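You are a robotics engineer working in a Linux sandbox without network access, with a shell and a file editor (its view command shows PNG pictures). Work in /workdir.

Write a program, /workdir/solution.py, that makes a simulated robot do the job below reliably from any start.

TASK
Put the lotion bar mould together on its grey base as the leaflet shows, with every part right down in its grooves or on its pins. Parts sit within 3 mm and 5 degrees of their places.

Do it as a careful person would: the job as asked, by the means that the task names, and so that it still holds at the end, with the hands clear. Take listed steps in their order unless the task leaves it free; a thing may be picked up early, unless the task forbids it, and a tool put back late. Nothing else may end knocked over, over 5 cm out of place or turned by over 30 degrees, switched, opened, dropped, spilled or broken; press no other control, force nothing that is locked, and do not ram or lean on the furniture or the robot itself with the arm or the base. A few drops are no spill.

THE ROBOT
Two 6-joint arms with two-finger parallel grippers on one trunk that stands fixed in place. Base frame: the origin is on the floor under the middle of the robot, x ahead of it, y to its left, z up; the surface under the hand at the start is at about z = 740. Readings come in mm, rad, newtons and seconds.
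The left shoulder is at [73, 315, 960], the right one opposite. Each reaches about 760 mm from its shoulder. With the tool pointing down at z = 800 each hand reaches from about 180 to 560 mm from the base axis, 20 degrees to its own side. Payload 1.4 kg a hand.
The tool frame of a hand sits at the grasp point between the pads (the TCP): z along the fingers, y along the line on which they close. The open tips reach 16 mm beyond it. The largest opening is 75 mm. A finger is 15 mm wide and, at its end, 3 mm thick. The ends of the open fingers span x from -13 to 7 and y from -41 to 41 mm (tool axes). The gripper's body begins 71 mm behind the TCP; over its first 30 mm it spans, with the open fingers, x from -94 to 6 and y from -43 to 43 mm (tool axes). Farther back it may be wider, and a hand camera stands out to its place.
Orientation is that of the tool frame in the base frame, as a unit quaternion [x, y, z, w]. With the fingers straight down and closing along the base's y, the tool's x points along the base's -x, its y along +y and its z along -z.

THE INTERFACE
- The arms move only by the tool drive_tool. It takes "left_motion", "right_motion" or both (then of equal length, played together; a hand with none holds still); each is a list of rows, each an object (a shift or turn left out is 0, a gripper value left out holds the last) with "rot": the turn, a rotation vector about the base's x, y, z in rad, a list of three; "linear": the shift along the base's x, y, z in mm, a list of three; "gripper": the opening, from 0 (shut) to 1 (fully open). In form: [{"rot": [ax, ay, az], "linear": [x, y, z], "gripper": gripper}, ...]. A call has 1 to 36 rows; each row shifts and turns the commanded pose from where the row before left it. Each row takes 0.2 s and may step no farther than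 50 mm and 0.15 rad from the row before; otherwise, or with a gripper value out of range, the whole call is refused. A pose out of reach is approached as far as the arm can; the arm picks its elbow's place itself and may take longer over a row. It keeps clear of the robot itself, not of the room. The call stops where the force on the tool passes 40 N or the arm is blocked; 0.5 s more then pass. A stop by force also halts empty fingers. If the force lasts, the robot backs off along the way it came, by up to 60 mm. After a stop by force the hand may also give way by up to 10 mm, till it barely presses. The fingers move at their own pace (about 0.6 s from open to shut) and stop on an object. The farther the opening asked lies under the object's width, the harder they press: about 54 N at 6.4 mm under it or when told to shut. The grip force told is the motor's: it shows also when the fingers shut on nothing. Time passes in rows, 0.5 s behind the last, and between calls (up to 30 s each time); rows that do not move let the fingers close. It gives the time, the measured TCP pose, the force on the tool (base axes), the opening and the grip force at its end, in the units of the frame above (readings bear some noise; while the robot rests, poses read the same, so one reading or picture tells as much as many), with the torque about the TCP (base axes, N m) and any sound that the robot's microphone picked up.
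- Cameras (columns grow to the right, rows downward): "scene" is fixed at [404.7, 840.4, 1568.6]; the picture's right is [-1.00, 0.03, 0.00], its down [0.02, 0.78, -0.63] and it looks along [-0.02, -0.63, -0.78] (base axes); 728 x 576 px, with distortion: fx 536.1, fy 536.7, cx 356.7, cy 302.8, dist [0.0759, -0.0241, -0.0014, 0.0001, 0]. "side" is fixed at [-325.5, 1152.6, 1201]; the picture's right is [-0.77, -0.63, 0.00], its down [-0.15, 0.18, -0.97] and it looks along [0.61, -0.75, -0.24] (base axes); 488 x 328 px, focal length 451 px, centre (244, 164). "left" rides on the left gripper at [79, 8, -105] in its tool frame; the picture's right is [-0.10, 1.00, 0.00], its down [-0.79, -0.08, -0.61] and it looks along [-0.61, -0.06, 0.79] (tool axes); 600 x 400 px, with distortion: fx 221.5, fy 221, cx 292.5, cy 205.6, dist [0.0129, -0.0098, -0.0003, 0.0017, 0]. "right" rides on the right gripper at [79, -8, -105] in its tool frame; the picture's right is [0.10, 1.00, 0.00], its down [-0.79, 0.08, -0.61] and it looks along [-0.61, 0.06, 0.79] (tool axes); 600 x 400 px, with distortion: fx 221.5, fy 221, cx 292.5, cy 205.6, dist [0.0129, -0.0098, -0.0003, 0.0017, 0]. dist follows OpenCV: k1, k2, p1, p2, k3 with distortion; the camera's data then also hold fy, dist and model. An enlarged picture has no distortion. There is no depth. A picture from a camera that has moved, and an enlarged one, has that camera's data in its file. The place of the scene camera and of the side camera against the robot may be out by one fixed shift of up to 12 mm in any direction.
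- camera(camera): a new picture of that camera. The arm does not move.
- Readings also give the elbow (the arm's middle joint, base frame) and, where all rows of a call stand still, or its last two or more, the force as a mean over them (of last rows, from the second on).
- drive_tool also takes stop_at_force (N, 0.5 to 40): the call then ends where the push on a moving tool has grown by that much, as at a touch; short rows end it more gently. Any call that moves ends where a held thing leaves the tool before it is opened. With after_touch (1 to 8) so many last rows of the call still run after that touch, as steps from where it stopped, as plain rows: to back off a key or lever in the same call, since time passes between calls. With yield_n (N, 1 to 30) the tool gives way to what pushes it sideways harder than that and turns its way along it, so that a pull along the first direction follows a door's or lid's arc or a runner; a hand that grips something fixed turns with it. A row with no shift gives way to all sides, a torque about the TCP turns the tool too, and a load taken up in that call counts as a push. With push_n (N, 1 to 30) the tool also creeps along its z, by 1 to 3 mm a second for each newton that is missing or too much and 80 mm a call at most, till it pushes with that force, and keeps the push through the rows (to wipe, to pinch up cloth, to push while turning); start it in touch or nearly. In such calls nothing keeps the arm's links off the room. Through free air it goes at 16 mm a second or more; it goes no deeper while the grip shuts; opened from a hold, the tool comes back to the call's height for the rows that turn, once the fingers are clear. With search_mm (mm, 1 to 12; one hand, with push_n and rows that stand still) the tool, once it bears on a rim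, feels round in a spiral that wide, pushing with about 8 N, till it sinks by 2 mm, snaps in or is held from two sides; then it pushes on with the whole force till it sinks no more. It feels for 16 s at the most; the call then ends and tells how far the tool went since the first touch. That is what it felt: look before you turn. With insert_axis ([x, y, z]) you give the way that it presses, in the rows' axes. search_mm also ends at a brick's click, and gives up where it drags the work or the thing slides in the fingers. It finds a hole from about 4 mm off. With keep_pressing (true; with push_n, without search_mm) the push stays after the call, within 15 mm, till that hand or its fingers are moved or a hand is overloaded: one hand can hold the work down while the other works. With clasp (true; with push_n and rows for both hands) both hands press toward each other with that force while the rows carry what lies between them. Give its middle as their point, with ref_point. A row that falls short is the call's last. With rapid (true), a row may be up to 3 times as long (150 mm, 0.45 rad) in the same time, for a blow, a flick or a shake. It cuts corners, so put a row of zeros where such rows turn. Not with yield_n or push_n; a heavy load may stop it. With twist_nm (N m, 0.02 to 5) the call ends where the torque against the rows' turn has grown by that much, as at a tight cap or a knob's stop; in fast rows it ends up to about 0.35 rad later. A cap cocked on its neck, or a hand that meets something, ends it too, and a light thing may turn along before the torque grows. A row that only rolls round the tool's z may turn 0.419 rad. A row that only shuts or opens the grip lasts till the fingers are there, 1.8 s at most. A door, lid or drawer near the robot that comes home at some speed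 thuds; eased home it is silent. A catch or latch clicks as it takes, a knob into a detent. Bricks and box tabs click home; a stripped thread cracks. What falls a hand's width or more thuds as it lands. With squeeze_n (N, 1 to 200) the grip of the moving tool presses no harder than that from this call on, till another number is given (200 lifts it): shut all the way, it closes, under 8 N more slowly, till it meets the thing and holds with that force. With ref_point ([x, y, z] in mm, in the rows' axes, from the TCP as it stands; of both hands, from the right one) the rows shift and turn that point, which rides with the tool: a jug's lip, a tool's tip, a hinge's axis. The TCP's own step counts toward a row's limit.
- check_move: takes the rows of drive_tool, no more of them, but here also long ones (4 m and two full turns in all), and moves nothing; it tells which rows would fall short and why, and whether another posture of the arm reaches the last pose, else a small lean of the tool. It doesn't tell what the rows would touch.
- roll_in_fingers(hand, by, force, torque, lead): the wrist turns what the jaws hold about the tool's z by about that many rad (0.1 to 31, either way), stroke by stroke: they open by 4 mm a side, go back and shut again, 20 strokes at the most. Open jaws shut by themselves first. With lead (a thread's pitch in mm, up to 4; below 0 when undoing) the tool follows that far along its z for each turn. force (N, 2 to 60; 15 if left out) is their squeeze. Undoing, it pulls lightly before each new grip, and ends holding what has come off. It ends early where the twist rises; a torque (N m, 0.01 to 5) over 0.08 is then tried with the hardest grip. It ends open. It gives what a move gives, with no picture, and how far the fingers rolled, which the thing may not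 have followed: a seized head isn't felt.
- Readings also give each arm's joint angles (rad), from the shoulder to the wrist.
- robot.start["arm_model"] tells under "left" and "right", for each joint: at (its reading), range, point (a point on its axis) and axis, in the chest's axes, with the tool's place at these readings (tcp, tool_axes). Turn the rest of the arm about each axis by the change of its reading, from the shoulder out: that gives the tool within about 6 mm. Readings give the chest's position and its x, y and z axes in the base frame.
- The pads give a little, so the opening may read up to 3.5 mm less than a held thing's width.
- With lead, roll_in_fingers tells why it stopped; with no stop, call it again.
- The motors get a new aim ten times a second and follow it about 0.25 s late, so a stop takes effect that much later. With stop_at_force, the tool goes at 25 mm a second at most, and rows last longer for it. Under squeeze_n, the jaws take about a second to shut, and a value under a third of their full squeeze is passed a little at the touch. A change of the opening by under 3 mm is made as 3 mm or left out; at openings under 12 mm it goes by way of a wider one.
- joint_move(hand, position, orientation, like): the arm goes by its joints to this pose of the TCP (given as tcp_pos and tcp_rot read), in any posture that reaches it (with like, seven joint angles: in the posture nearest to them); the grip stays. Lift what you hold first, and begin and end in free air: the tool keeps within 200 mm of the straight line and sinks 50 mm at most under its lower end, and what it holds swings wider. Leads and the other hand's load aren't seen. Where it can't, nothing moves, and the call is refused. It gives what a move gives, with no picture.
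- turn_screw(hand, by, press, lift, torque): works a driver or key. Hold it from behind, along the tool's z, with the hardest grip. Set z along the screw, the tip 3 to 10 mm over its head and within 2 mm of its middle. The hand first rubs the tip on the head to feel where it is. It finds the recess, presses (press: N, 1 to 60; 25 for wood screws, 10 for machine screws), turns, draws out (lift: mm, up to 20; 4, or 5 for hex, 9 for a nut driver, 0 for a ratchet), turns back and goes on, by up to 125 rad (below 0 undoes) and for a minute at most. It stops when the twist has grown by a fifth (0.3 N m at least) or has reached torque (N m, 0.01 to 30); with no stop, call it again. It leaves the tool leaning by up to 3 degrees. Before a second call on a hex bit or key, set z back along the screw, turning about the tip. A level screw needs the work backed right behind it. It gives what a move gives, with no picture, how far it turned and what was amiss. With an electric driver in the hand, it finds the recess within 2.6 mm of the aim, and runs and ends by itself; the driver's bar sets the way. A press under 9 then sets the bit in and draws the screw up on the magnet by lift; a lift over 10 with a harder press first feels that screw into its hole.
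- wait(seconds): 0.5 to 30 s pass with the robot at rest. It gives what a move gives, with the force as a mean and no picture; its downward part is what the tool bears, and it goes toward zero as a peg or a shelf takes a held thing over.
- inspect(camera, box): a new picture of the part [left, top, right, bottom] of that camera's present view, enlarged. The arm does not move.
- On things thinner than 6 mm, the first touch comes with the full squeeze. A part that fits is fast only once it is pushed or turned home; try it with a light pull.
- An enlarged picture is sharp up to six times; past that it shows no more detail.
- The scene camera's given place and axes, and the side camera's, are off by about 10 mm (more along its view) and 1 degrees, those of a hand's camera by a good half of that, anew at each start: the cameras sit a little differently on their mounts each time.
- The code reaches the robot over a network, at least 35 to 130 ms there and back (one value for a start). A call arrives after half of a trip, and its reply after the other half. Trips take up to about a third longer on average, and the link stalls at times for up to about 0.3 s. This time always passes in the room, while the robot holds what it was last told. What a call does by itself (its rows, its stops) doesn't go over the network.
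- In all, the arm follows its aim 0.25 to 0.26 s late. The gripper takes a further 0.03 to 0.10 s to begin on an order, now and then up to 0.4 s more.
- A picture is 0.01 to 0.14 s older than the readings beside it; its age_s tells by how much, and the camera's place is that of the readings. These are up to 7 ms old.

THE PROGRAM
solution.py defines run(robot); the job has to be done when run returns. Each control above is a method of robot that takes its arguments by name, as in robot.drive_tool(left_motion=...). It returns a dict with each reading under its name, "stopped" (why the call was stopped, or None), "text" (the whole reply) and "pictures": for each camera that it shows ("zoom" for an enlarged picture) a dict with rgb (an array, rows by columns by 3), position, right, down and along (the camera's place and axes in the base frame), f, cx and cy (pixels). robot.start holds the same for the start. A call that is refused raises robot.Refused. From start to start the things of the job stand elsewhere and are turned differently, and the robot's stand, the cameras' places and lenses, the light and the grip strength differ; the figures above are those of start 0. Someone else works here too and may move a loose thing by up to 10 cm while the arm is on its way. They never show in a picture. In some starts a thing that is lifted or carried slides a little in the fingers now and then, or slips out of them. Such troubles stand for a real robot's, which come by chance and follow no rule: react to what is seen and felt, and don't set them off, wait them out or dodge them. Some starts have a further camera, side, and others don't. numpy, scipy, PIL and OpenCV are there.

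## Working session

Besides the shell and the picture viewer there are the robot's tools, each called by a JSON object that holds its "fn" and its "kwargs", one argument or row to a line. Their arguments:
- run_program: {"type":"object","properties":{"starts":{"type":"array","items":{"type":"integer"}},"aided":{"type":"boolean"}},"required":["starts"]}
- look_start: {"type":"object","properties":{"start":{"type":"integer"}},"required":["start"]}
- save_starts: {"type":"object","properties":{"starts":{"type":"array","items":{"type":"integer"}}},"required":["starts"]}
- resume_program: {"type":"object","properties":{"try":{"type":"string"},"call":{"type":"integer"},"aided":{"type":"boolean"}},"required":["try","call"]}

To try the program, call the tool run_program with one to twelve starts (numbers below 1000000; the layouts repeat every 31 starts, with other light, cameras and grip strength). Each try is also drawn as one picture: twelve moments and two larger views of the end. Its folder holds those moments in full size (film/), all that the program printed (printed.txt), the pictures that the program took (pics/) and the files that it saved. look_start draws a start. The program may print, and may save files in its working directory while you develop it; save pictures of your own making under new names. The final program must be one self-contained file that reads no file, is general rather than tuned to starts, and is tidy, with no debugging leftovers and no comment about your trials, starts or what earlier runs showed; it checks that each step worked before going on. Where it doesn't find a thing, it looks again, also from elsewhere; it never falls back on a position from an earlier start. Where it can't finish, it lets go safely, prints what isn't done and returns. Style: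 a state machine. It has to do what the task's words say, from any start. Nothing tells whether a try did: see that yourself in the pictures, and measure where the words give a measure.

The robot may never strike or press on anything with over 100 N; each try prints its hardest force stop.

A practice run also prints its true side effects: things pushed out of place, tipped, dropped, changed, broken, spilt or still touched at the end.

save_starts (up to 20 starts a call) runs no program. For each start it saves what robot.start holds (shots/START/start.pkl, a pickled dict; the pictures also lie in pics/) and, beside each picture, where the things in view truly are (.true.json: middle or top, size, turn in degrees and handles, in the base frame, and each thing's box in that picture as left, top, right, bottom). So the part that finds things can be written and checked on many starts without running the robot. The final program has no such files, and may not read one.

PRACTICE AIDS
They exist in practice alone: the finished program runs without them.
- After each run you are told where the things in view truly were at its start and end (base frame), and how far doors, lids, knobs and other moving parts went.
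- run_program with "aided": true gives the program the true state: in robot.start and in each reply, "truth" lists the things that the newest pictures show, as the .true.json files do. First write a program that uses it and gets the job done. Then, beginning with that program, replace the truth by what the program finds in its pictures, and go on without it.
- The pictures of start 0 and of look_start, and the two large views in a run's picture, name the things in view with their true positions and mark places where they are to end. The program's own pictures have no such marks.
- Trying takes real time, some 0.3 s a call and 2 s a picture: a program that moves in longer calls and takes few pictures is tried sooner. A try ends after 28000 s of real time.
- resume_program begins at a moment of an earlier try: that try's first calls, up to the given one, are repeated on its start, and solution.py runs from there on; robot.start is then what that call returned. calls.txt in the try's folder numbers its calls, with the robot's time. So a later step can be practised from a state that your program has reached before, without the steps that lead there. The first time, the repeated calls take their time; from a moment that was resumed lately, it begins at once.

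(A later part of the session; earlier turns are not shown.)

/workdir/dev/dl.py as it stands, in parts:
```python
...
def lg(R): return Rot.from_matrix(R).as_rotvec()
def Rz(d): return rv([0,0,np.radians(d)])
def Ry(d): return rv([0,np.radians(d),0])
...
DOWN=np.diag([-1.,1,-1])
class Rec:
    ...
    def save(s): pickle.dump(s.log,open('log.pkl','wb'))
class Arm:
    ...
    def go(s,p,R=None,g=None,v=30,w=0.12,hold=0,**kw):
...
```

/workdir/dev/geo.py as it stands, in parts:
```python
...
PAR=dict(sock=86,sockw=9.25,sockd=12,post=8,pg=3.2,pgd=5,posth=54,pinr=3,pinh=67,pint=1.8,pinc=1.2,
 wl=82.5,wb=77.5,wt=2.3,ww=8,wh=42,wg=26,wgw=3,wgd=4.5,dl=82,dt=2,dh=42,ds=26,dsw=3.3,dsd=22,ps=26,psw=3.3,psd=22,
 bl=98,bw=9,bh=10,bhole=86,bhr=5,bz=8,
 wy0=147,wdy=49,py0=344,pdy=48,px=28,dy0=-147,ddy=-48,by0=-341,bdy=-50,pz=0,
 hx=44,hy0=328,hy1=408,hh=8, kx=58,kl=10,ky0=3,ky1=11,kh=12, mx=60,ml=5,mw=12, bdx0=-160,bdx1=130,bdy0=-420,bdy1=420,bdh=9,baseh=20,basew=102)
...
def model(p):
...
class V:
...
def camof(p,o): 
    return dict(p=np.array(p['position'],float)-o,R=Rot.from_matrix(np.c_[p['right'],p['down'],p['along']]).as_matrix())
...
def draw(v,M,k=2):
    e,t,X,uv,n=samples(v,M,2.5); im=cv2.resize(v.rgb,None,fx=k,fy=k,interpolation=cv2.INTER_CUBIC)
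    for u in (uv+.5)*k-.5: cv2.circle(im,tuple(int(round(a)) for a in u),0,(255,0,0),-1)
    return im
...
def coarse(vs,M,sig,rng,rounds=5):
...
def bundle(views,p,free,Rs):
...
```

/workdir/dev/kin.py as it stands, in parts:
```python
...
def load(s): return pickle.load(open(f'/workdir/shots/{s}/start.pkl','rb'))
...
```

View /workdir/pics/m0.png

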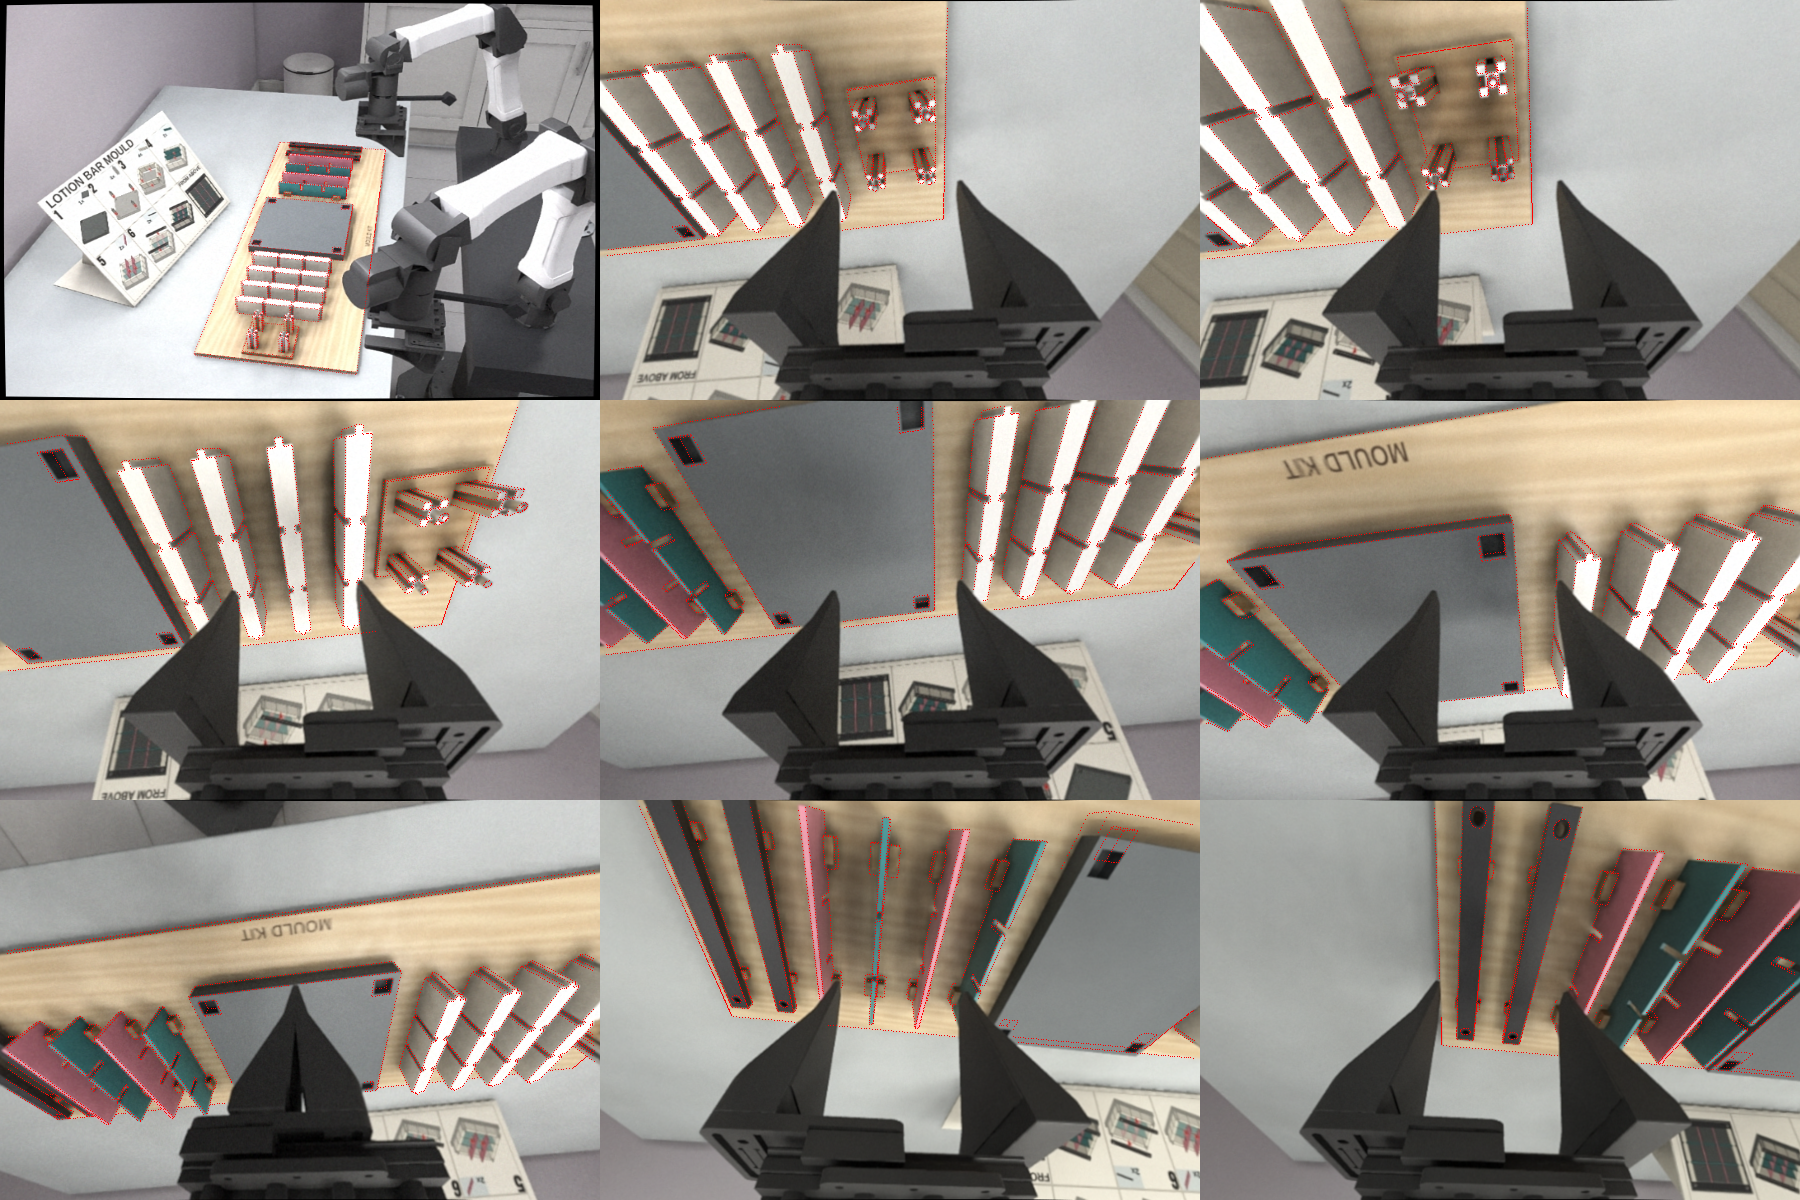

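```bash
cd /workdir/dev; cat > fit2.py <<'E'
import geo
from geo import *
for off in (0.5,0.0):
    geo.OFF=off
    groups=pickle.load(open('groups.pkl','rb'))
    views=[v for g in groups for v in g[1:]]
    p=dict(PAR); free=[k for k in p if k not in('basew','dl','pz','bl')]
    bundle(views,p,[],[8,6,5])
    s=bundle(views,p,free,[10,10,8,8,6,6,5,4,4,4,3,3,3])
    print(off,', '.join(f'{k}={p[k]:.2f}({e:.2f})' for k,e in zip(free,s)))
    if off==.5:
        pickle.dump((p,groups),open('fit2.pkl','wb')); M=model(p)
        ims=[draw(v,M,1)[:396,:600] for v in (groups[0][1],groups[0][3],groups[1][2],groups[2][2],groups[3][1],groups[5][1],groups[7][1],groups[8][1],groups[8][3])]
        Image.fromarray(np.vstack([np.hstack(ims[i:i+3]) for i in(0,3,6)])).save('../pics/m0.png')
E
time python3 fit2.py
```

```text
med res [0.76 0.5  0.18 0.49 0.85 1.05 1.62 1.52 0.57 0.43 0.45 0.22 0.27 0.26 0.56 0.5  0.49 0.4  0.52]
med res [0.25 0.12 0.18 0.16 0.26 0.59 0.61 0.78 0.14 0.14 0.19 0.1  0.2  0.15 0.2  0.2  0.16 0.17 0.2 ]
0.5 sock=87.10(0.02), sockw=8.45(0.02), sockd=11.50(0.08), post=7.85(0.01), pg=3.04(0.01), pgd=4.93(0.02), posth=53.71(0.06), pinr=3.06(0.01), pinh=66.89(0.08), pint=1.72(0.02), pinc=1.36(0.06), wl=82.32(0.03), wb=78.58(0.03), wt=2.31(0.04), ww=7.96(0.01), wh=41.61(0.05), wg=27.04(0.02), wgw=2.57(0.02), wgd=3.50(0.04), dt=1.89(0.01), dh=41.60(0.04), ds=27.05(0.04), dsw=2.71(0.04), dsd=21.44(0.10), ps=27.09(0.05), psw=2.70(0.05), psd=21.25(0.18), bw=8.97(0.02), bh=9.42(0.06), bhole=87.14(0.07), bhr=4.62(0.03), bz=8.05(0.08), wy0=147.10(0.04), wdy=49.06(0.01), py0=344.32(0.06), pdy=47.96(0.03), px=28.04(0.01), dy0=-147.17(0.08), ddy=-48.07(0.02), by0=-341.53(0.12), bdy=-50.03(0.05), hx=44.70(0.04), hy0=327.80(0.08), hy1=408.02(0.10), hh=5.44(0.12), kx=58.90(0.07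), kl=10.00(0.07), ky0=2.35(0.09), ky1=9.81(0.04), kh=11.21(0.07), mx=60.06(0.06), ml=4.64(0.05), mw=12.83(0.05), bdx0=-160.05(0.07), bdx1=129.38(0.04), bdy0=-419.96(0.15), bdy1=419.51(0.09), bdh=12.44(0.65), baseh=19.65(0.05)
med res [0.76 0.49 0.17 0.49 0.88 1.08 1.52 1.7  0.52 0.46 0.44 0.23 0.28 0.27 0.56 0.52 0.58 0.45 0.56]
med res [0.25 0.11 0.18 0.17 0.27 0.63 0.57 0.78 0.16 0.15 0.21 0.12 0.19 0.14 0.2  0.2  0.17 0.19 0.19]
0.0 sock=87.10(0.02), sockw=8.45(0.02), sockd=11.50(0.08), post=7.85(0.01), pg=3.05(0.01), pgd=4.95(0.02), posth=54.01(0.05), pinr=3.06(0.01), pinh=67.21(0.07), pint=1.72(0.02), pinc=1.36(0.06), wl=82.31(0.03), wb=78.57(0.03), wt=2.31(0.04), ww=7.95(0.01), wh=41.79(0.04), wg=27.04(0.02), wgw=2.56(0.02), wgd=3.49(0.04), dt=1.89(0.01), dh=41.60(0.04), ds=27.06(0.04), dsw=2.71(0.04), dsd=21.44(0.10), ps=27.09(0.05), psw=2.70(0.05), psd=21.24(0.17), bw=8.97(0.02), bh=9.42(0.06), bhole=87.05(0.07), bhr=4.62(0.03), bz=8.05(0.08), wy0=147.17(0.04), wdy=49.07(0.01), py0=344.51(0.06), pdy=48.02(0.03), px=28.04(0.01), dy0=-147.28(0.08), ddy=-48.09(0.02), by0=-341.68(0.13), bdy=-50.06(0.05), hx=44.66(0.03), hy0=328.70(0.08), hy1=410.16(0.07), hh=8.48(0.07), kx=58.89(0.07), kl=10.01(0.07), ky0=2.36(0.09), ky1=9.82(0.04), kh=11.22(0.07), mx=59.98(0.06), ml=4.58(0.05), mw=12.85(0.05), bdx0=-160.02(0.07), bdx1=129.40(0.04), bdy0=-420.11(0.15), bdy1=419.94(0.08), bdh=13.40(0.49), baseh=19.75(0.05)
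real	0m25.875s
user	0m45.276s
sys	0m0.750s
```

View /workdir/pics/m0.png

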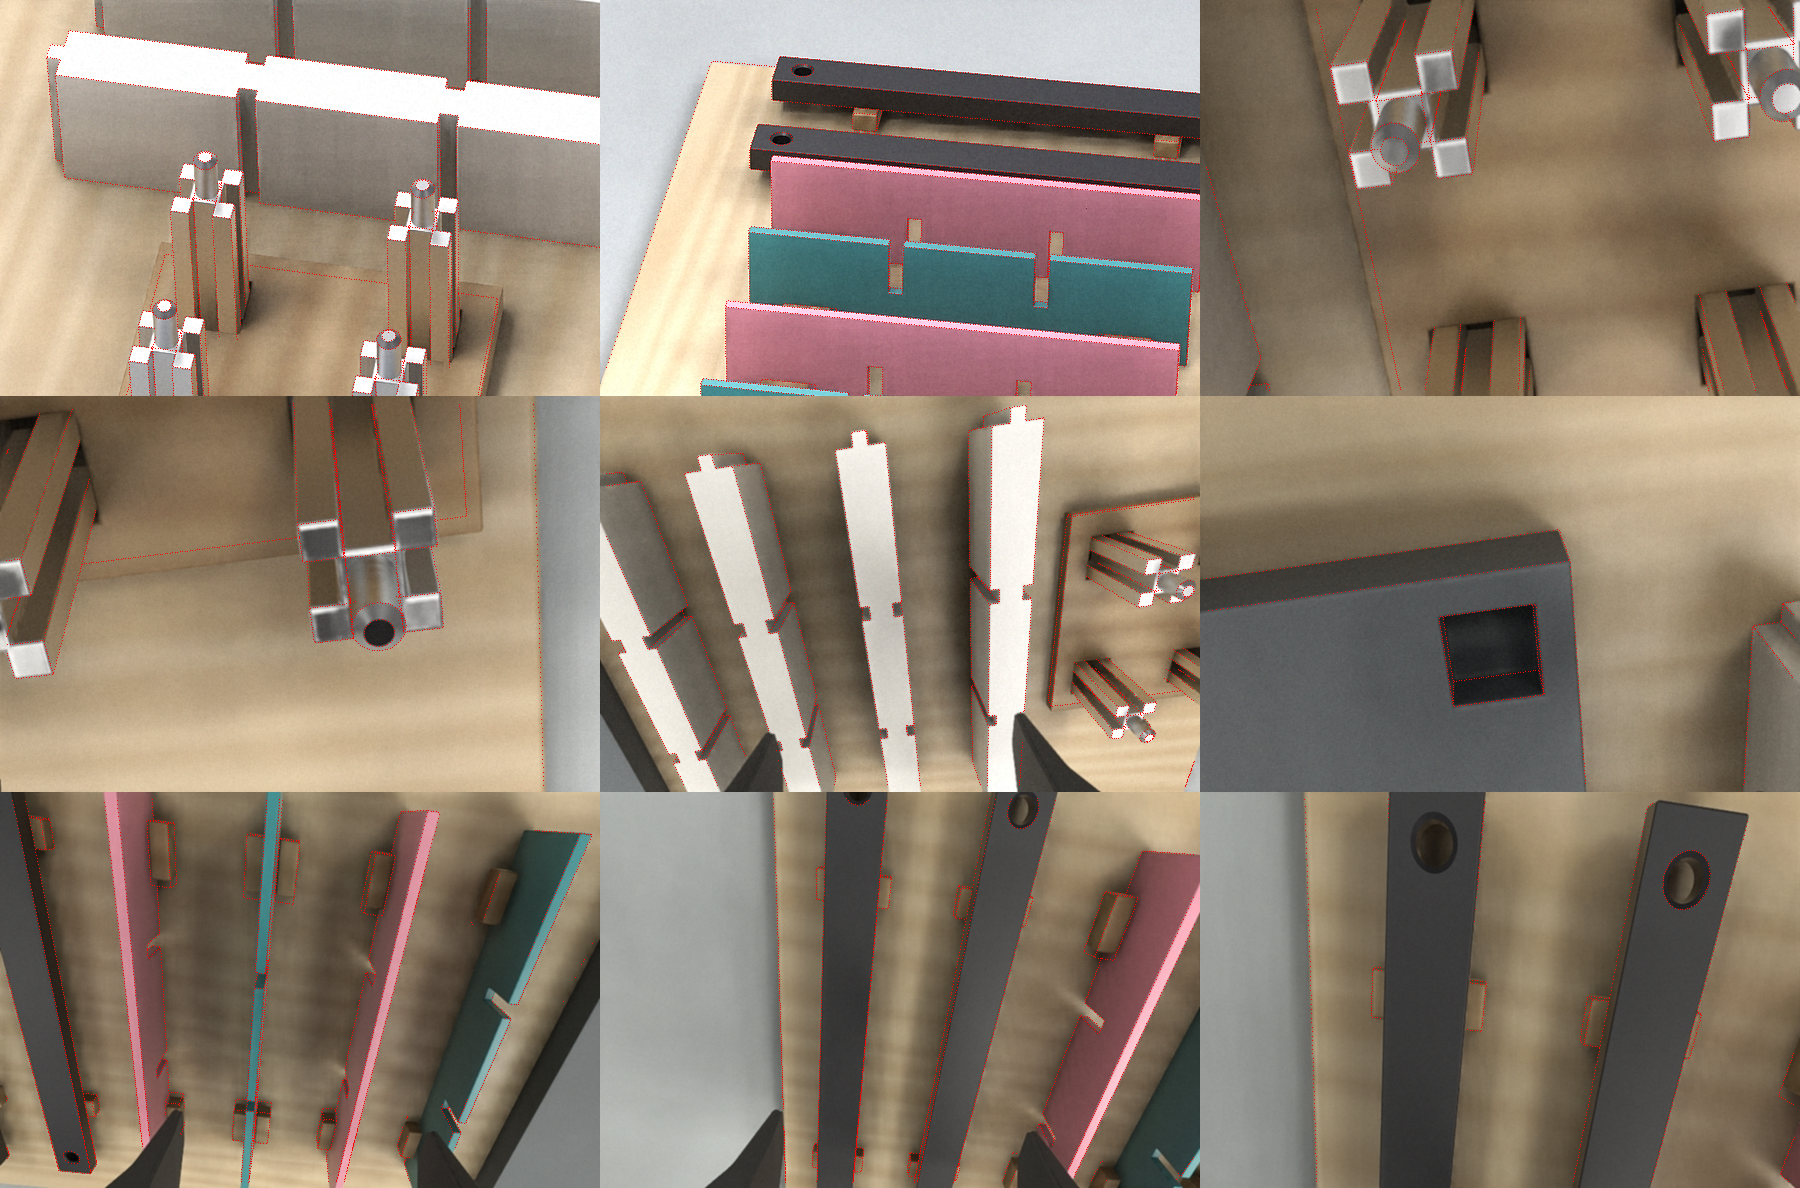

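```bash
cd /workdir; cat > solution.py <<'E'
import sys; sys.path.insert(0,'/workdir/dev')
from dl import *
def run(robot):
    rb=Rec(robot); L=Arm(rb,'left'); R=Arm(rb,'right')
    th=[t for t in robot.start['truth'] if t['name']=='teal divider']
    bx=th[0]['centre'][0]; by=max(t['centre'][1] for t in th)+147
    rng=np.random.default_rng(int(bx+by))
    cam=robot.start['pictures']['scene']
    def zoom(p,h=60,c='scene'):
        cc=cam if c=='scene' else robot.start['pictures'][c]
        d=np.array(p,float)-cc['position']; z=d@cc['along']; u,v=cc['cx']+cc['f']*(d@cc['right'])/z, cc['cy']+cc['f']*(d@cc['down'])/z
        try: rb.inspect(camera=c,box=[u-h,v-h*.8,u+h,v+h*.8])
        except Exception as e: print(e)
    try:
        for A,sg in ((L,1),(R,-1)):
            A.go(A.p+[0,0,30],DOWN)
            n=0
            while n<24:
                p=np.array([rng.uniform(380,560),sg*rng.uniform(-60,400),rng.uniform(890,930)])
                az=np.degrees(np.arctan2(p[1]-300*sg,p[0]-60))
                Rt=Rz(az+rng.uniform(-90,90))@Ry(-rng.uniform(0,30))@DOWN
                r=robot.check_move(**{A.h+'_motion':[{'linear':list(p-A.p),'rot':list(lg(Rt@A.R.T))}]})
                if 'every row' not in r['text'] or np.linalg.norm(lg(Rt@A.R.T))>2.4 or abs(p[1]-by)>330: continue
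                rb.tag=None; A.go(p,Rt,hold=1); rb.tag=('big',A.h,A.p.copy(),A.R.copy()); rb.camera(camera=A.h); n+=1
            A.go((400,sg*300,950),DOWN)
            if A is L:
                A.go((bx-60,by+150,850),Ry(-15)@DOWN,hold=1)
                for i in range(50):
                    d=rng.normal(0,1.2,3) if i<25 else rng.normal(0,.5,3)
                    A.go(A.p+d,hold=1); rb.tag=('small',A.h,A.p.copy(),A.R.copy()); rb.camera(camera=A.h)
                A.go((400,sg*300,950),DOWN)
                for yaw in (0,90,-90):
                    A.go((420,200,900),Rz(yaw)@DOWN,hold=1); rb.tag=('finger',yaw); zoom(A.p+[0,0,45],75)
                    if 'side' in robot.start['pictures']: zoom(A.p+[0,0,45],41,'side')
                A.go((300,450,970),DOWN)
    finally: rb.save()
E
```

```text
(no output)
```

{"fn": "run_program", "kwargs": {
  "starts": [4,10,15],
  "aided": true
}}

```text
start 4: the program ran to its end; ended at 245 s after 293 calls; force stops 0; side effects: none; picture: runs/007_start4/film.png
truly, at the start (base frame, mm): corner post middle [474.0, 472.0, 782.0], turned -90.0 degrees; corner post middle [474.0, 424.0, 782.0], turned -90.0 degrees; corner post middle [530.0, 472.0, 782.0], turned -90.0 degrees; corner post middle [530.0, 424.0, 782.0], turned -90.0 degrees; mould wall middle [502.0, 374.0, 770.0], turned 0.0 degrees; mould wall middle [502.0, 325.0, 770.0], turned 0.0 degrees; mould wall middle [502.0, 276.0, 770.0], turned 0.0 degrees; mould wall middle [502.0, 227.0, 770.0], turned 0.0 degrees; teal divider middle [502.0, -67.0, 770.0], turned 0.0 degrees; teal divider middle [502.0, -163.0, 770.0], turned 0.0 degrees; pink divider middle [502.0, -115.0, 770.0], turned 0.0 degrees; pink divider middle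 [502.0, -211.0, 770.0], turned 0.0 degrees; lock bar middle [502.0, -261.0, 762.0], turned 0.0 degrees; lock bar middle [502.0, -311.0, 762.0], turned 0.0 degrees
truly, at the end (base frame, mm): corner post middle [474.0, 472.0, 782.0], turned -90.0 degrees; corner post middle [474.0, 424.0, 782.0], turned -90.0 degrees; corner post middle [530.0, 472.0, 782.0], turned -90.0 degrees; corner post middle [530.0, 424.0, 782.0], turned -90.0 degrees; mould wall middle [502.0, 374.0, 770.0], turned 0.0 degrees; mould wall middle [502.0, 325.0, 770.0], turned 0.0 degrees; mould wall middle [502.0, 276.0, 770.0], turned 0.0 degrees; mould wall middle [502.0, 227.0, 770.0], turned 0.0 degrees; teal divider middle [502.0, -67.0, 770.0], turned 0.0 degrees; teal divider middle [502.0, -163.0, 770.0], turned 0.0 degrees; pink divider middle [502.0, -115.0, 770.0], turned 0.0 degrees; pink divider middle [502.0, -211.0, 770.0], turned 0.0 degrees; lock bar middle [502.0, -261.0, 762.0], turned 0.0 degrees; lock bar middle [502.0, -311.0, 762.0], turned 0.0 degrees; mould base middle [502.0, 80.0, 759.0], turned -90.0 degrees; mould kit board middle [487.0, 80.0, 750.0], turned -90.0 degrees

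start 10: the program ran to its end; ended at 227 s after 289 calls; force stops 0; side effects: none; picture: runs/007_start10/film.png
truly, at the start (base frame, mm): corner post middle [474.0, 422.0, 782.0], turned -90.0 degrees; corner post middle [474.0, 374.0, 782.0], turned -90.0 degrees; corner post middle [530.0, 422.0, 782.0], turned -90.0 degrees; corner post middle [530.0, 374.0, 782.0], turned -90.0 degrees; mould wall middle [502.0, 324.0, 770.0], turned 0.0 degrees; mould wall middle [502.0, 275.0, 770.0], turned 0.0 degrees; mould wall middle [502.0, 226.0, 770.0], turned 0.0 degrees; mould wall middle [502.0, 177.0, 770.0], turned 0.0 degrees; teal divider middle [502.0, -117.0, 770.0], turned 0.0 degrees; teal divider middle [502.0, -213.0, 770.0], turned 0.0 degrees; pink divider middle [502.0, -165.0, 770.0], turned 0.0 degrees; pink divider middle [502.0, -261.0, 770.0], turned 0.0 degrees; lock bar middle [502.0, -311.0, 762.0], turned 0.0 degrees; lock bar middle [502.0, -361.0, 762.0], turned 0.0 degrees
truly, at the end (base frame, mm): corner post middle [474.0, 422.0, 782.0], turned -90.0 degrees; corner post middle [474.0, 374.0, 782.0], turned -90.0 degrees; corner post middle [530.0, 422.0, 782.0], turned -90.0 degrees; corner post middle [530.0, 374.0, 782.0], turned -90.0 degrees; mould wall middle [502.0, 324.0, 770.0], turned 0.0 degrees; mould wall middle [502.0, 275.0, 770.0], turned 0.0 degrees; mould wall middle [502.0, 226.0, 770.0], turned 0.0 degrees; mould wall middle [502.0, 177.0, 770.0], turned 0.0 degrees; teal divider middle [502.0, -117.0, 770.0], turned 0.0 degrees; teal divider middle [502.0, -213.0, 770.0], turned 0.0 degrees; pink divider middle [502.0, -165.0, 770.0], turned 0.0 degrees; pink divider middle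 [502.0, -261.0, 770.0], turned 0.0 degrees; lock bar middle [502.0, -311.0, 762.0], turned 0.0 degrees; lock bar middle [502.0, -361.0, 762.0], turned 0.0 degrees; mould base middle [502.0, 30.0, 759.0], turned -90.0 degrees; mould kit board middle [487.0, 30.0, 750.0], turned -90.0 degrees

start 15: the program ran to its end; ended at 231 s after 302 calls; force stops 0; side effects: none; picture: runs/007_start15/film.png
truly, at the start (base frame, mm): corner post middle [424.0, 522.0, 782.0], turned -90.0 degrees; corner post middle [424.0, 474.0, 782.0], turned -90.0 degrees; corner post middle [480.0, 522.0, 782.0], turned -90.0 degrees; corner post middle [480.0, 474.0, 782.0], turned -90.0 degrees; mould wall middle [452.0, 424.0, 770.0], turned 0.0 degrees; mould wall middle [452.0, 375.0, 770.0], turned 0.0 degrees; mould wall middle [452.0, 326.0, 770.0], turned 0.0 degrees; mould wall middle [452.0, 277.0, 770.0], turned 0.0 degrees; teal divider middle [452.0, -17.0, 770.0], turned 0.0 degrees; teal divider middle [452.0, -113.0, 770.0], turned 0.0 degrees; pink divider middle [452.0, -65.0, 770.0], turned 0.0 degrees; pink divider middle [452.0, -161.0, 770.0], turned 0.0 degrees; lock bar middle [452.0, -211.0, 762.0], turned 0.0 degrees; lock bar middle [452.0, -261.0, 762.0], turned 0.0 degrees
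truly, at the end (base frame, mm): corner post middle [424.0, 522.0, 782.0], turned -90.0 degrees; corner post middle [424.0, 474.0, 782.0], turned -90.0 degrees; corner post middle [480.0, 522.0, 782.0], turned -90.0 degrees; corner post middle [480.0, 474.0, 782.0], turned -90.0 degrees; mould wall middle [452.0, 424.0, 770.0], turned 0.0 degrees; mould wall middle [452.0, 375.0, 770.0], turned 0.0 degrees; mould wall middle [452.0, 326.0, 770.0], turned 0.0 degrees; mould wall middle [452.0, 277.0, 770.0], turned 0.0 degrees; teal divider middle [452.0, -17.0, 770.0], turned 0.0 degrees; teal divider middle [452.0, -113.0, 770.0], turned 0.0 degrees; pink divider middle [452.0, -65.0, 770.0], turned 0.0 degrees; pink divider middle [452.0, -161.0, 770.0], turned 0.0 degrees; lock bar middle [452.0, -211.0, 762.0], turned 0.0 degrees; lock bar middle [452.0, -261.0, 762.0], turned 0.0 degrees; mould kit board middle [437.0, 130.0, 750.0], turned -90.0 degrees; mould base middle [452.0, 130.0, 759.0], turned -90.0 degrees
```

```bash
cd /workdir/dev; cat > fit3.py <<'E'
import os; os.environ['OMP_NUM_THREADS']='1'; os.environ['OPENBLAS_NUM_THREADS']='1'
import geo, io, contextlib
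from geo import *
p,_=pickle.load(open('fit2.pkl','rb')); p.update(hx=44,hy0=328,hy1=408,hh=9); M=model(p)
rng=np.random.default_rng(0)
for s,o in ((4,(502,80,749.)),(10,(502,30,749.)),(15,(452,130,749.))):
    L=pickle.load(open(f'../runs/007_start{s}/log.pkl','rb')); o=np.array(o); out=[]; fi=[]; last=None; prev=None
    for n,k,r in L:
        if 'left_tcp_pos' in r: last=r
        if n=='inspect': fi.append(cv2.resize(r['pictures']['zoom']['rgb'],(600,450)))
        if n!='camera': continue
        pic=r['pictures'][k['camera']]; cam=camof(pic,o); rd=dict(cam); v=V(pic,cam); h=k['camera']
        m=(v.im.max(2)<62).astype(np.uint8); _,l=cv2.connectedComponents(m); keep=np.unique(l[-3][m[-3]>0]); v.mask=cv2.dilate(np.isin(l,keep).astype(np.uint8),np.ones((7,7)))>0
        if r['tag'][0]=='small' and prev is not None: cam['p']=cam['p']+prev[0]; cam['R']=prev[1]@cam['R']; sc=1
        else: sc=coarse([v],M,[6,6,6,.04,.04,.04],rng)
        with contextlib.redirect_stdout(io.StringIO()): bundle([v],dict(p),[],[5,4,3,3,3])
        if r['tag'][0]=='small': prev=(cam['p']-rd['p'],cam['R']@rd['R'].T)
        out.append(dict(tag=r['tag'],sc=sc,true=(cam['p']+o,cam['R']),read=(rd['p']+o,rd['R']),tp=np.array(last[h+'_tcp_pos']),tq=last[h+'_tcp_rot'],q=np.array(last[h+'_joint angles']),F=last[h+'_ft_force']))
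    pickle.dump(out,open(f'poses{s}.pkl','wb'))
    if s==4 and len(fi)==6: Image.fromarray(np.vstack([np.hstack(fi[0::2]),np.hstack(fi[1::2])])).save('../pics/m0.png')
E
time python3 fit3.py; cat > an3.py <<'E'
from geo import *
out=pickle.load(open('poses4.pkl','rb'))
def tool(o,T):
    Rr=Rot.from_quat(o['tq']).as_matrix(); D=T[1]@o['read'][1].T
    return T[0]+D@(o['tp']-o['read'][0]),D@Rr
for o in out[:12]:
    p,R=tool(o,o['true']); print(round(o['sc'],2),o['q'],'dp',p-o['tp'],'dr',np.degrees(Rot.from_matrix(o['true'][1]@o['read'][1].T).as_rotvec()),'cmd',o['tp']-o['tag'][2])
S=[o for o in out if o['tag'][0]=='small']
for a,b in zip(S,S[1:36]):
    print('cmd',b['tag'][2]-a['tag'][2],'read',b['tp']-a['tp'],'true',tool(b,b['true'])[0]-tool(a,a['true'])[0],'lag',b['tp']-b['tag'][2],np.degrees(Rot.from_matrix(b['true'][1]@b['read'][1].T).as_rotvec()))
E
python3 an3.py
```

```text
0.34 [ 0.61  0.69  0.    1.18  1.11  1.18 -1.19] dp [-0.88 -9.66  3.19] dr [ 0.78 -1.59  0.4 ] cmd [1.2  0.42 1.59]
0.39 [-0.21  0.46  0.    1.49  0.76  1.33 -0.48] dp [ 5.9  -2.55  4.55] dr [ 1.15 -1.19  0.48] cmd [-0.57 -0.58  0.87]
0.25 [ 0.25  0.67  0.    1.22  1.24  1.51 -1.35] dp [ 0.92 -9.93  2.01] dr [ 0.97 -1.44  0.18] cmd [ 0.88 -0.69  1.48]
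0.29 [ 0.41  0.67  0.    1.24  1.11  1.25 -1.25] dp [ 0.16 -9.68  3.18] dr [ 0.96 -1.43  0.3 ] cmd [0.09 1.05 1.6 ]
0.32 [ 0.19  0.46  0.    1.48  1.07  1.43 -0.78] dp [ 4.54 -8.99  2.36] dr [ 0.91 -1.52  0.04] cmd [ 0.18 -1.84 -3.37]
0.35 [0.23 0.6  0.   1.35 0.84 1.94 0.76] dp [4.45 3.87 6.11] dr [ 0.99 -1.99  0.57] cmd [ 0.28  2.43 -0.32]
0.36 [0.68 0.7  0.   1.14 1.13 1.69 0.57] dp [ 7.39 -3.35  1.05] dr [ 0.49 -2.51  0.44] cmd [ 2.28  4.43 -0.45]
0.38 [ 0.58  0.68  0.    1.16  0.92  1.56 -0.04] dp [ 4.77 -8.71  3.63] dr [ 0.51 -1.99  0.42] cmd [-1.84  0.82 -4.13]
0.35 [0.52 0.41 0.   1.59 1.01 1.76 0.92] dp [6.01 0.23 2.47] dr [ 0.79 -2.39  0.09] cmd [-0.16  0.71 -2.37]
0.37 [0.1  0.38 0.   1.6  1.16 1.58 0.78] dp [ 5.43  4.47 -0.16] dr [ 1.67 -1.72  0.04] cmd [-1.66  2.05 -1.91]
0.29 [0.24 0.39 0.   1.7  0.85 1.95 1.07] dp [8.79 3.1  1.54] dr [ 3.47 -0.04 -0.  ] cmd [-1.03  1.98  1.62]
0.32 [-0.04  0.2   0.    1.85  0.8   1.64  0.2 ] dp [6.56 2.19 3.79] dr [ 1.32 -1.79  0.39] cmd [ 1.33  0.9  -3.46]
cmd [-1.39  1.44  0.04] read [-3.6  0.9 -2.6] true [-3.53  0.61 -3.05] lag [-1.25  0.23 -5.28] [ 1.05 -1.99  0.49]
cmd [-0.94 -0.55 -0.54] read [-0.1 -0.1 -0.5] true [-0.05 -0.09 -0.52] lag [-0.41  0.68 -5.24] [ 1.05 -1.99  0.5 ]
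cmd [ 1.04 -0.72 -0.65] read [-0.2 -0.6 -0.6] true [-0.32 -0.29 -0.42] lag [-1.65  0.81 -5.19] [ 1.   -1.99  0.54]
cmd [-1.5  -0.26 -0.23] read [-1.2 -0.5 -0.6] true [-1.21 -0.48 -0.82] lag [-1.34  0.57 -5.55] [ 1.04 -1.97  0.53]
cmd [ 0.06  1.58 -0.62] read [0.2 1.1 0.1] true [0.08 0.11 0.15] lag [-1.2   0.09 -4.83] [ 1.05 -1.97  0.42]
cmd [0.75 1.79 1.33] read [0.2 0.6 0.4] true [0.05 0.09 0.54] lag [-1.75 -1.1  -5.76] [ 1.03 -1.97  0.31]
cmd [-1.    1.33 -0.92] read [-1.2  0.9 -0.7] true [-1.41  0.57 -0.78] lag [-1.95 -1.54 -5.54] [ 1.04 -1.96  0.28]
cmd [-0.26 -0.37 -2.14] read [-1.2 -0.1 -2.1] true [-1.01  0.2  -2.03] lag [-2.89 -1.27 -5.5 ] [ 1.02 -1.93  0.31]
cmd [-1.36  0.07 -0.13] read [0. 0. 0.] true [-0.02  0.01 -0.  ] lag [-1.53 -1.34 -5.37] [ 1.03 -1.95  0.31]
cmd [-0.07  1.16  0.71] read [-0.6  0.9  0.2] true [-0.37  0.65  0.1 ] lag [-2.05 -1.59 -5.88] [ 1.04 -1.97  0.28]
cmd [-1.31 -1.59  0.91] read [-0.8 -0.7  1.3] true [-0.72  0.05  1.32] lag [-1.54 -0.71 -5.49] [ 1.01 -1.94  0.38]
cmd [-2.47 -0.34 -1.24] read [-2.4  0.1 -1.3] true [-2.45  0.61 -1.34] lag [-1.47 -0.27 -5.55] [ 1.03 -1.98  0.41]
cmd [ 0.86 -1.28 -0.71] read [ 0.  -0.2  0. ] true [0.05 0.03 0.04] lag [-2.34  0.81 -4.83] [ 1.03 -1.95  0.44]
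cmd [0.25 0.51 1.03] read [0. 0. 0.] true [-0.01 -0.01  0.02] lag [-2.58  0.29 -5.87] [ 1.03 -1.98  0.44]
cmd [-0.08 -0.57 -0.95] read [ 0.1 -0.6  0. ] true [ 0.3  -0.43 -0.02] lag [-2.4   0.26 -4.92] [ 1.04 -1.96  0.5 ]
cmd [ 0.64 -1.53 -0.62] read [ 0.  -0.8  0. ] true [-0.15 -0.59  0.46] lag [-3.05  1.   -4.3 ] [ 1.04 -1.96  0.53]
cmd [-1.43  1.46 -3.52] read [ 1.5  0.1 -1.5] true [ 1.4  -0.38 -1.47] lag [-0.11 -0.37 -2.28] [ 1.03 -2.    0.49]
cmd [0.14 0.75 1.63] read [0.1 0.4 0.1] true [-0.01 -0.   -0.04] lag [-0.15 -0.71 -3.8 ] [ 1.03 -2.01  0.44]
cmd [-1.31 -0.33  1.03] read [-0.6 -0.7 -0.1] true [-0.49 -0.15 -0.25] lag [ 0.56 -1.09 -4.93] [ 1.02 -1.98  0.51]
cmd [ 0.32 -1.88  1.8 ] read [-1.5 -1.2  0. ] true [-1.19 -0.78 -0.05] lag [-1.26 -0.41 -6.74] [ 1.04 -1.98  0.53]
cmd [-2.21 -0.76  1.01] read [-0.2 -1.   2.2] true [-0.04 -1.26  2.26] lag [ 0.75 -0.64 -5.54] [ 1.01 -1.98  0.53]
cmd [ 1.12 -0.55 -0.17] read [ 0.   0.  -0.1] true [-0.08 -0.01 -0.11] lag [-0.37 -0.09 -5.47] [ 1.   -1.99  0.53]
cmd [ 1.29  0.17 -0.71] read [1.  0.1 0.7] true [0.79 0.12 0.89] lag [-0.65 -0.16 -4.06] [ 1.01 -1.99  0.51]
cmd [ 0.25 -0.47 -1.76] read [-0.4 -0.2 -0.6] true [-0.43 -0.23 -0.61] lag [-1.3   0.11 -2.91] [ 1.02 -1.99  0.5 ]
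cmd [ 0.67 -0.44  0.19] read [ 0.8 -1.  -0.1] true [ 0.91 -1.11 -0.11] lag [-1.17 -0.45 -3.19] [ 1.03 -1.99  0.51]
cmd [-0.82 -0.91 -0.18] read [ 0.  -0.2 -0.1] true [-0.    0.02 -0.1 ] lag [-0.35  0.26 -3.11] [ 1.02 -2.    0.53]
cmd [-0.25  0.86 -0.46] read [0. 0. 0.] true [-0.01 -0.04  0.  ] lag [-0.1  -0.6  -2.65] [ 1.02 -2.    0.52]
cmd [-0.03  1.01  0.9 ] read [0.1 0.4 0. ] true [0.1  0.01 0.02] lag [ 0.04 -1.21 -3.55] [ 1.02 -1.98  0.47]
cmd [ 0.25 -0.35  0.32] read [0. 0. 0.] true [-0.09 -0.02  0.  ] lag [-0.21 -0.86 -3.88] [ 1.02 -1.98  0.47]
cmd [ 0.23 -0.94 -0.21] read [ 0.  -0.2  0. ] true [0.11 0.02 0.01] lag [-0.45 -0.13 -3.67] [ 1.01 -1.98  0.5 ]
cmd [ 0.51 -0.5   0.89] read [ 0.7 -1.1  0.8] true [ 0.75 -1.09  0.75] lag [-0.25 -0.72 -3.75] [ 1.01 -2.    0.51]
cmd [ 0.26 -0.44  0.39] read [0. 0. 0.] true [-0.05  0.07  0.04] lag [-0.52 -0.28 -4.15] [ 1.01 -1.99  0.51]
cmd [ 0.55 -0.16  0.43] read [ 0.9 -0.1  0.9] true [0.82 0.08 0.87] lag [-0.17 -0.22 -3.68] [ 0.98 -1.99  0.54]
cmd [ 0.55  0.41 -0.84] read [0.4 0.1 0. ] true [ 0.43 -0.08 -0.05] lag [-0.31 -0.53 -2.84] [ 1.01 -2.    0.51]
cmd [-1.17  0.85  0.73] read [0.1 0.4 0.1] true [-0.05 -0.11  0.13] lag [ 0.96 -0.98 -3.47] [ 1.03 -1.99  0.45]
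real	1m54.790s
user	1m54.149s
sys	0m1.136s
```

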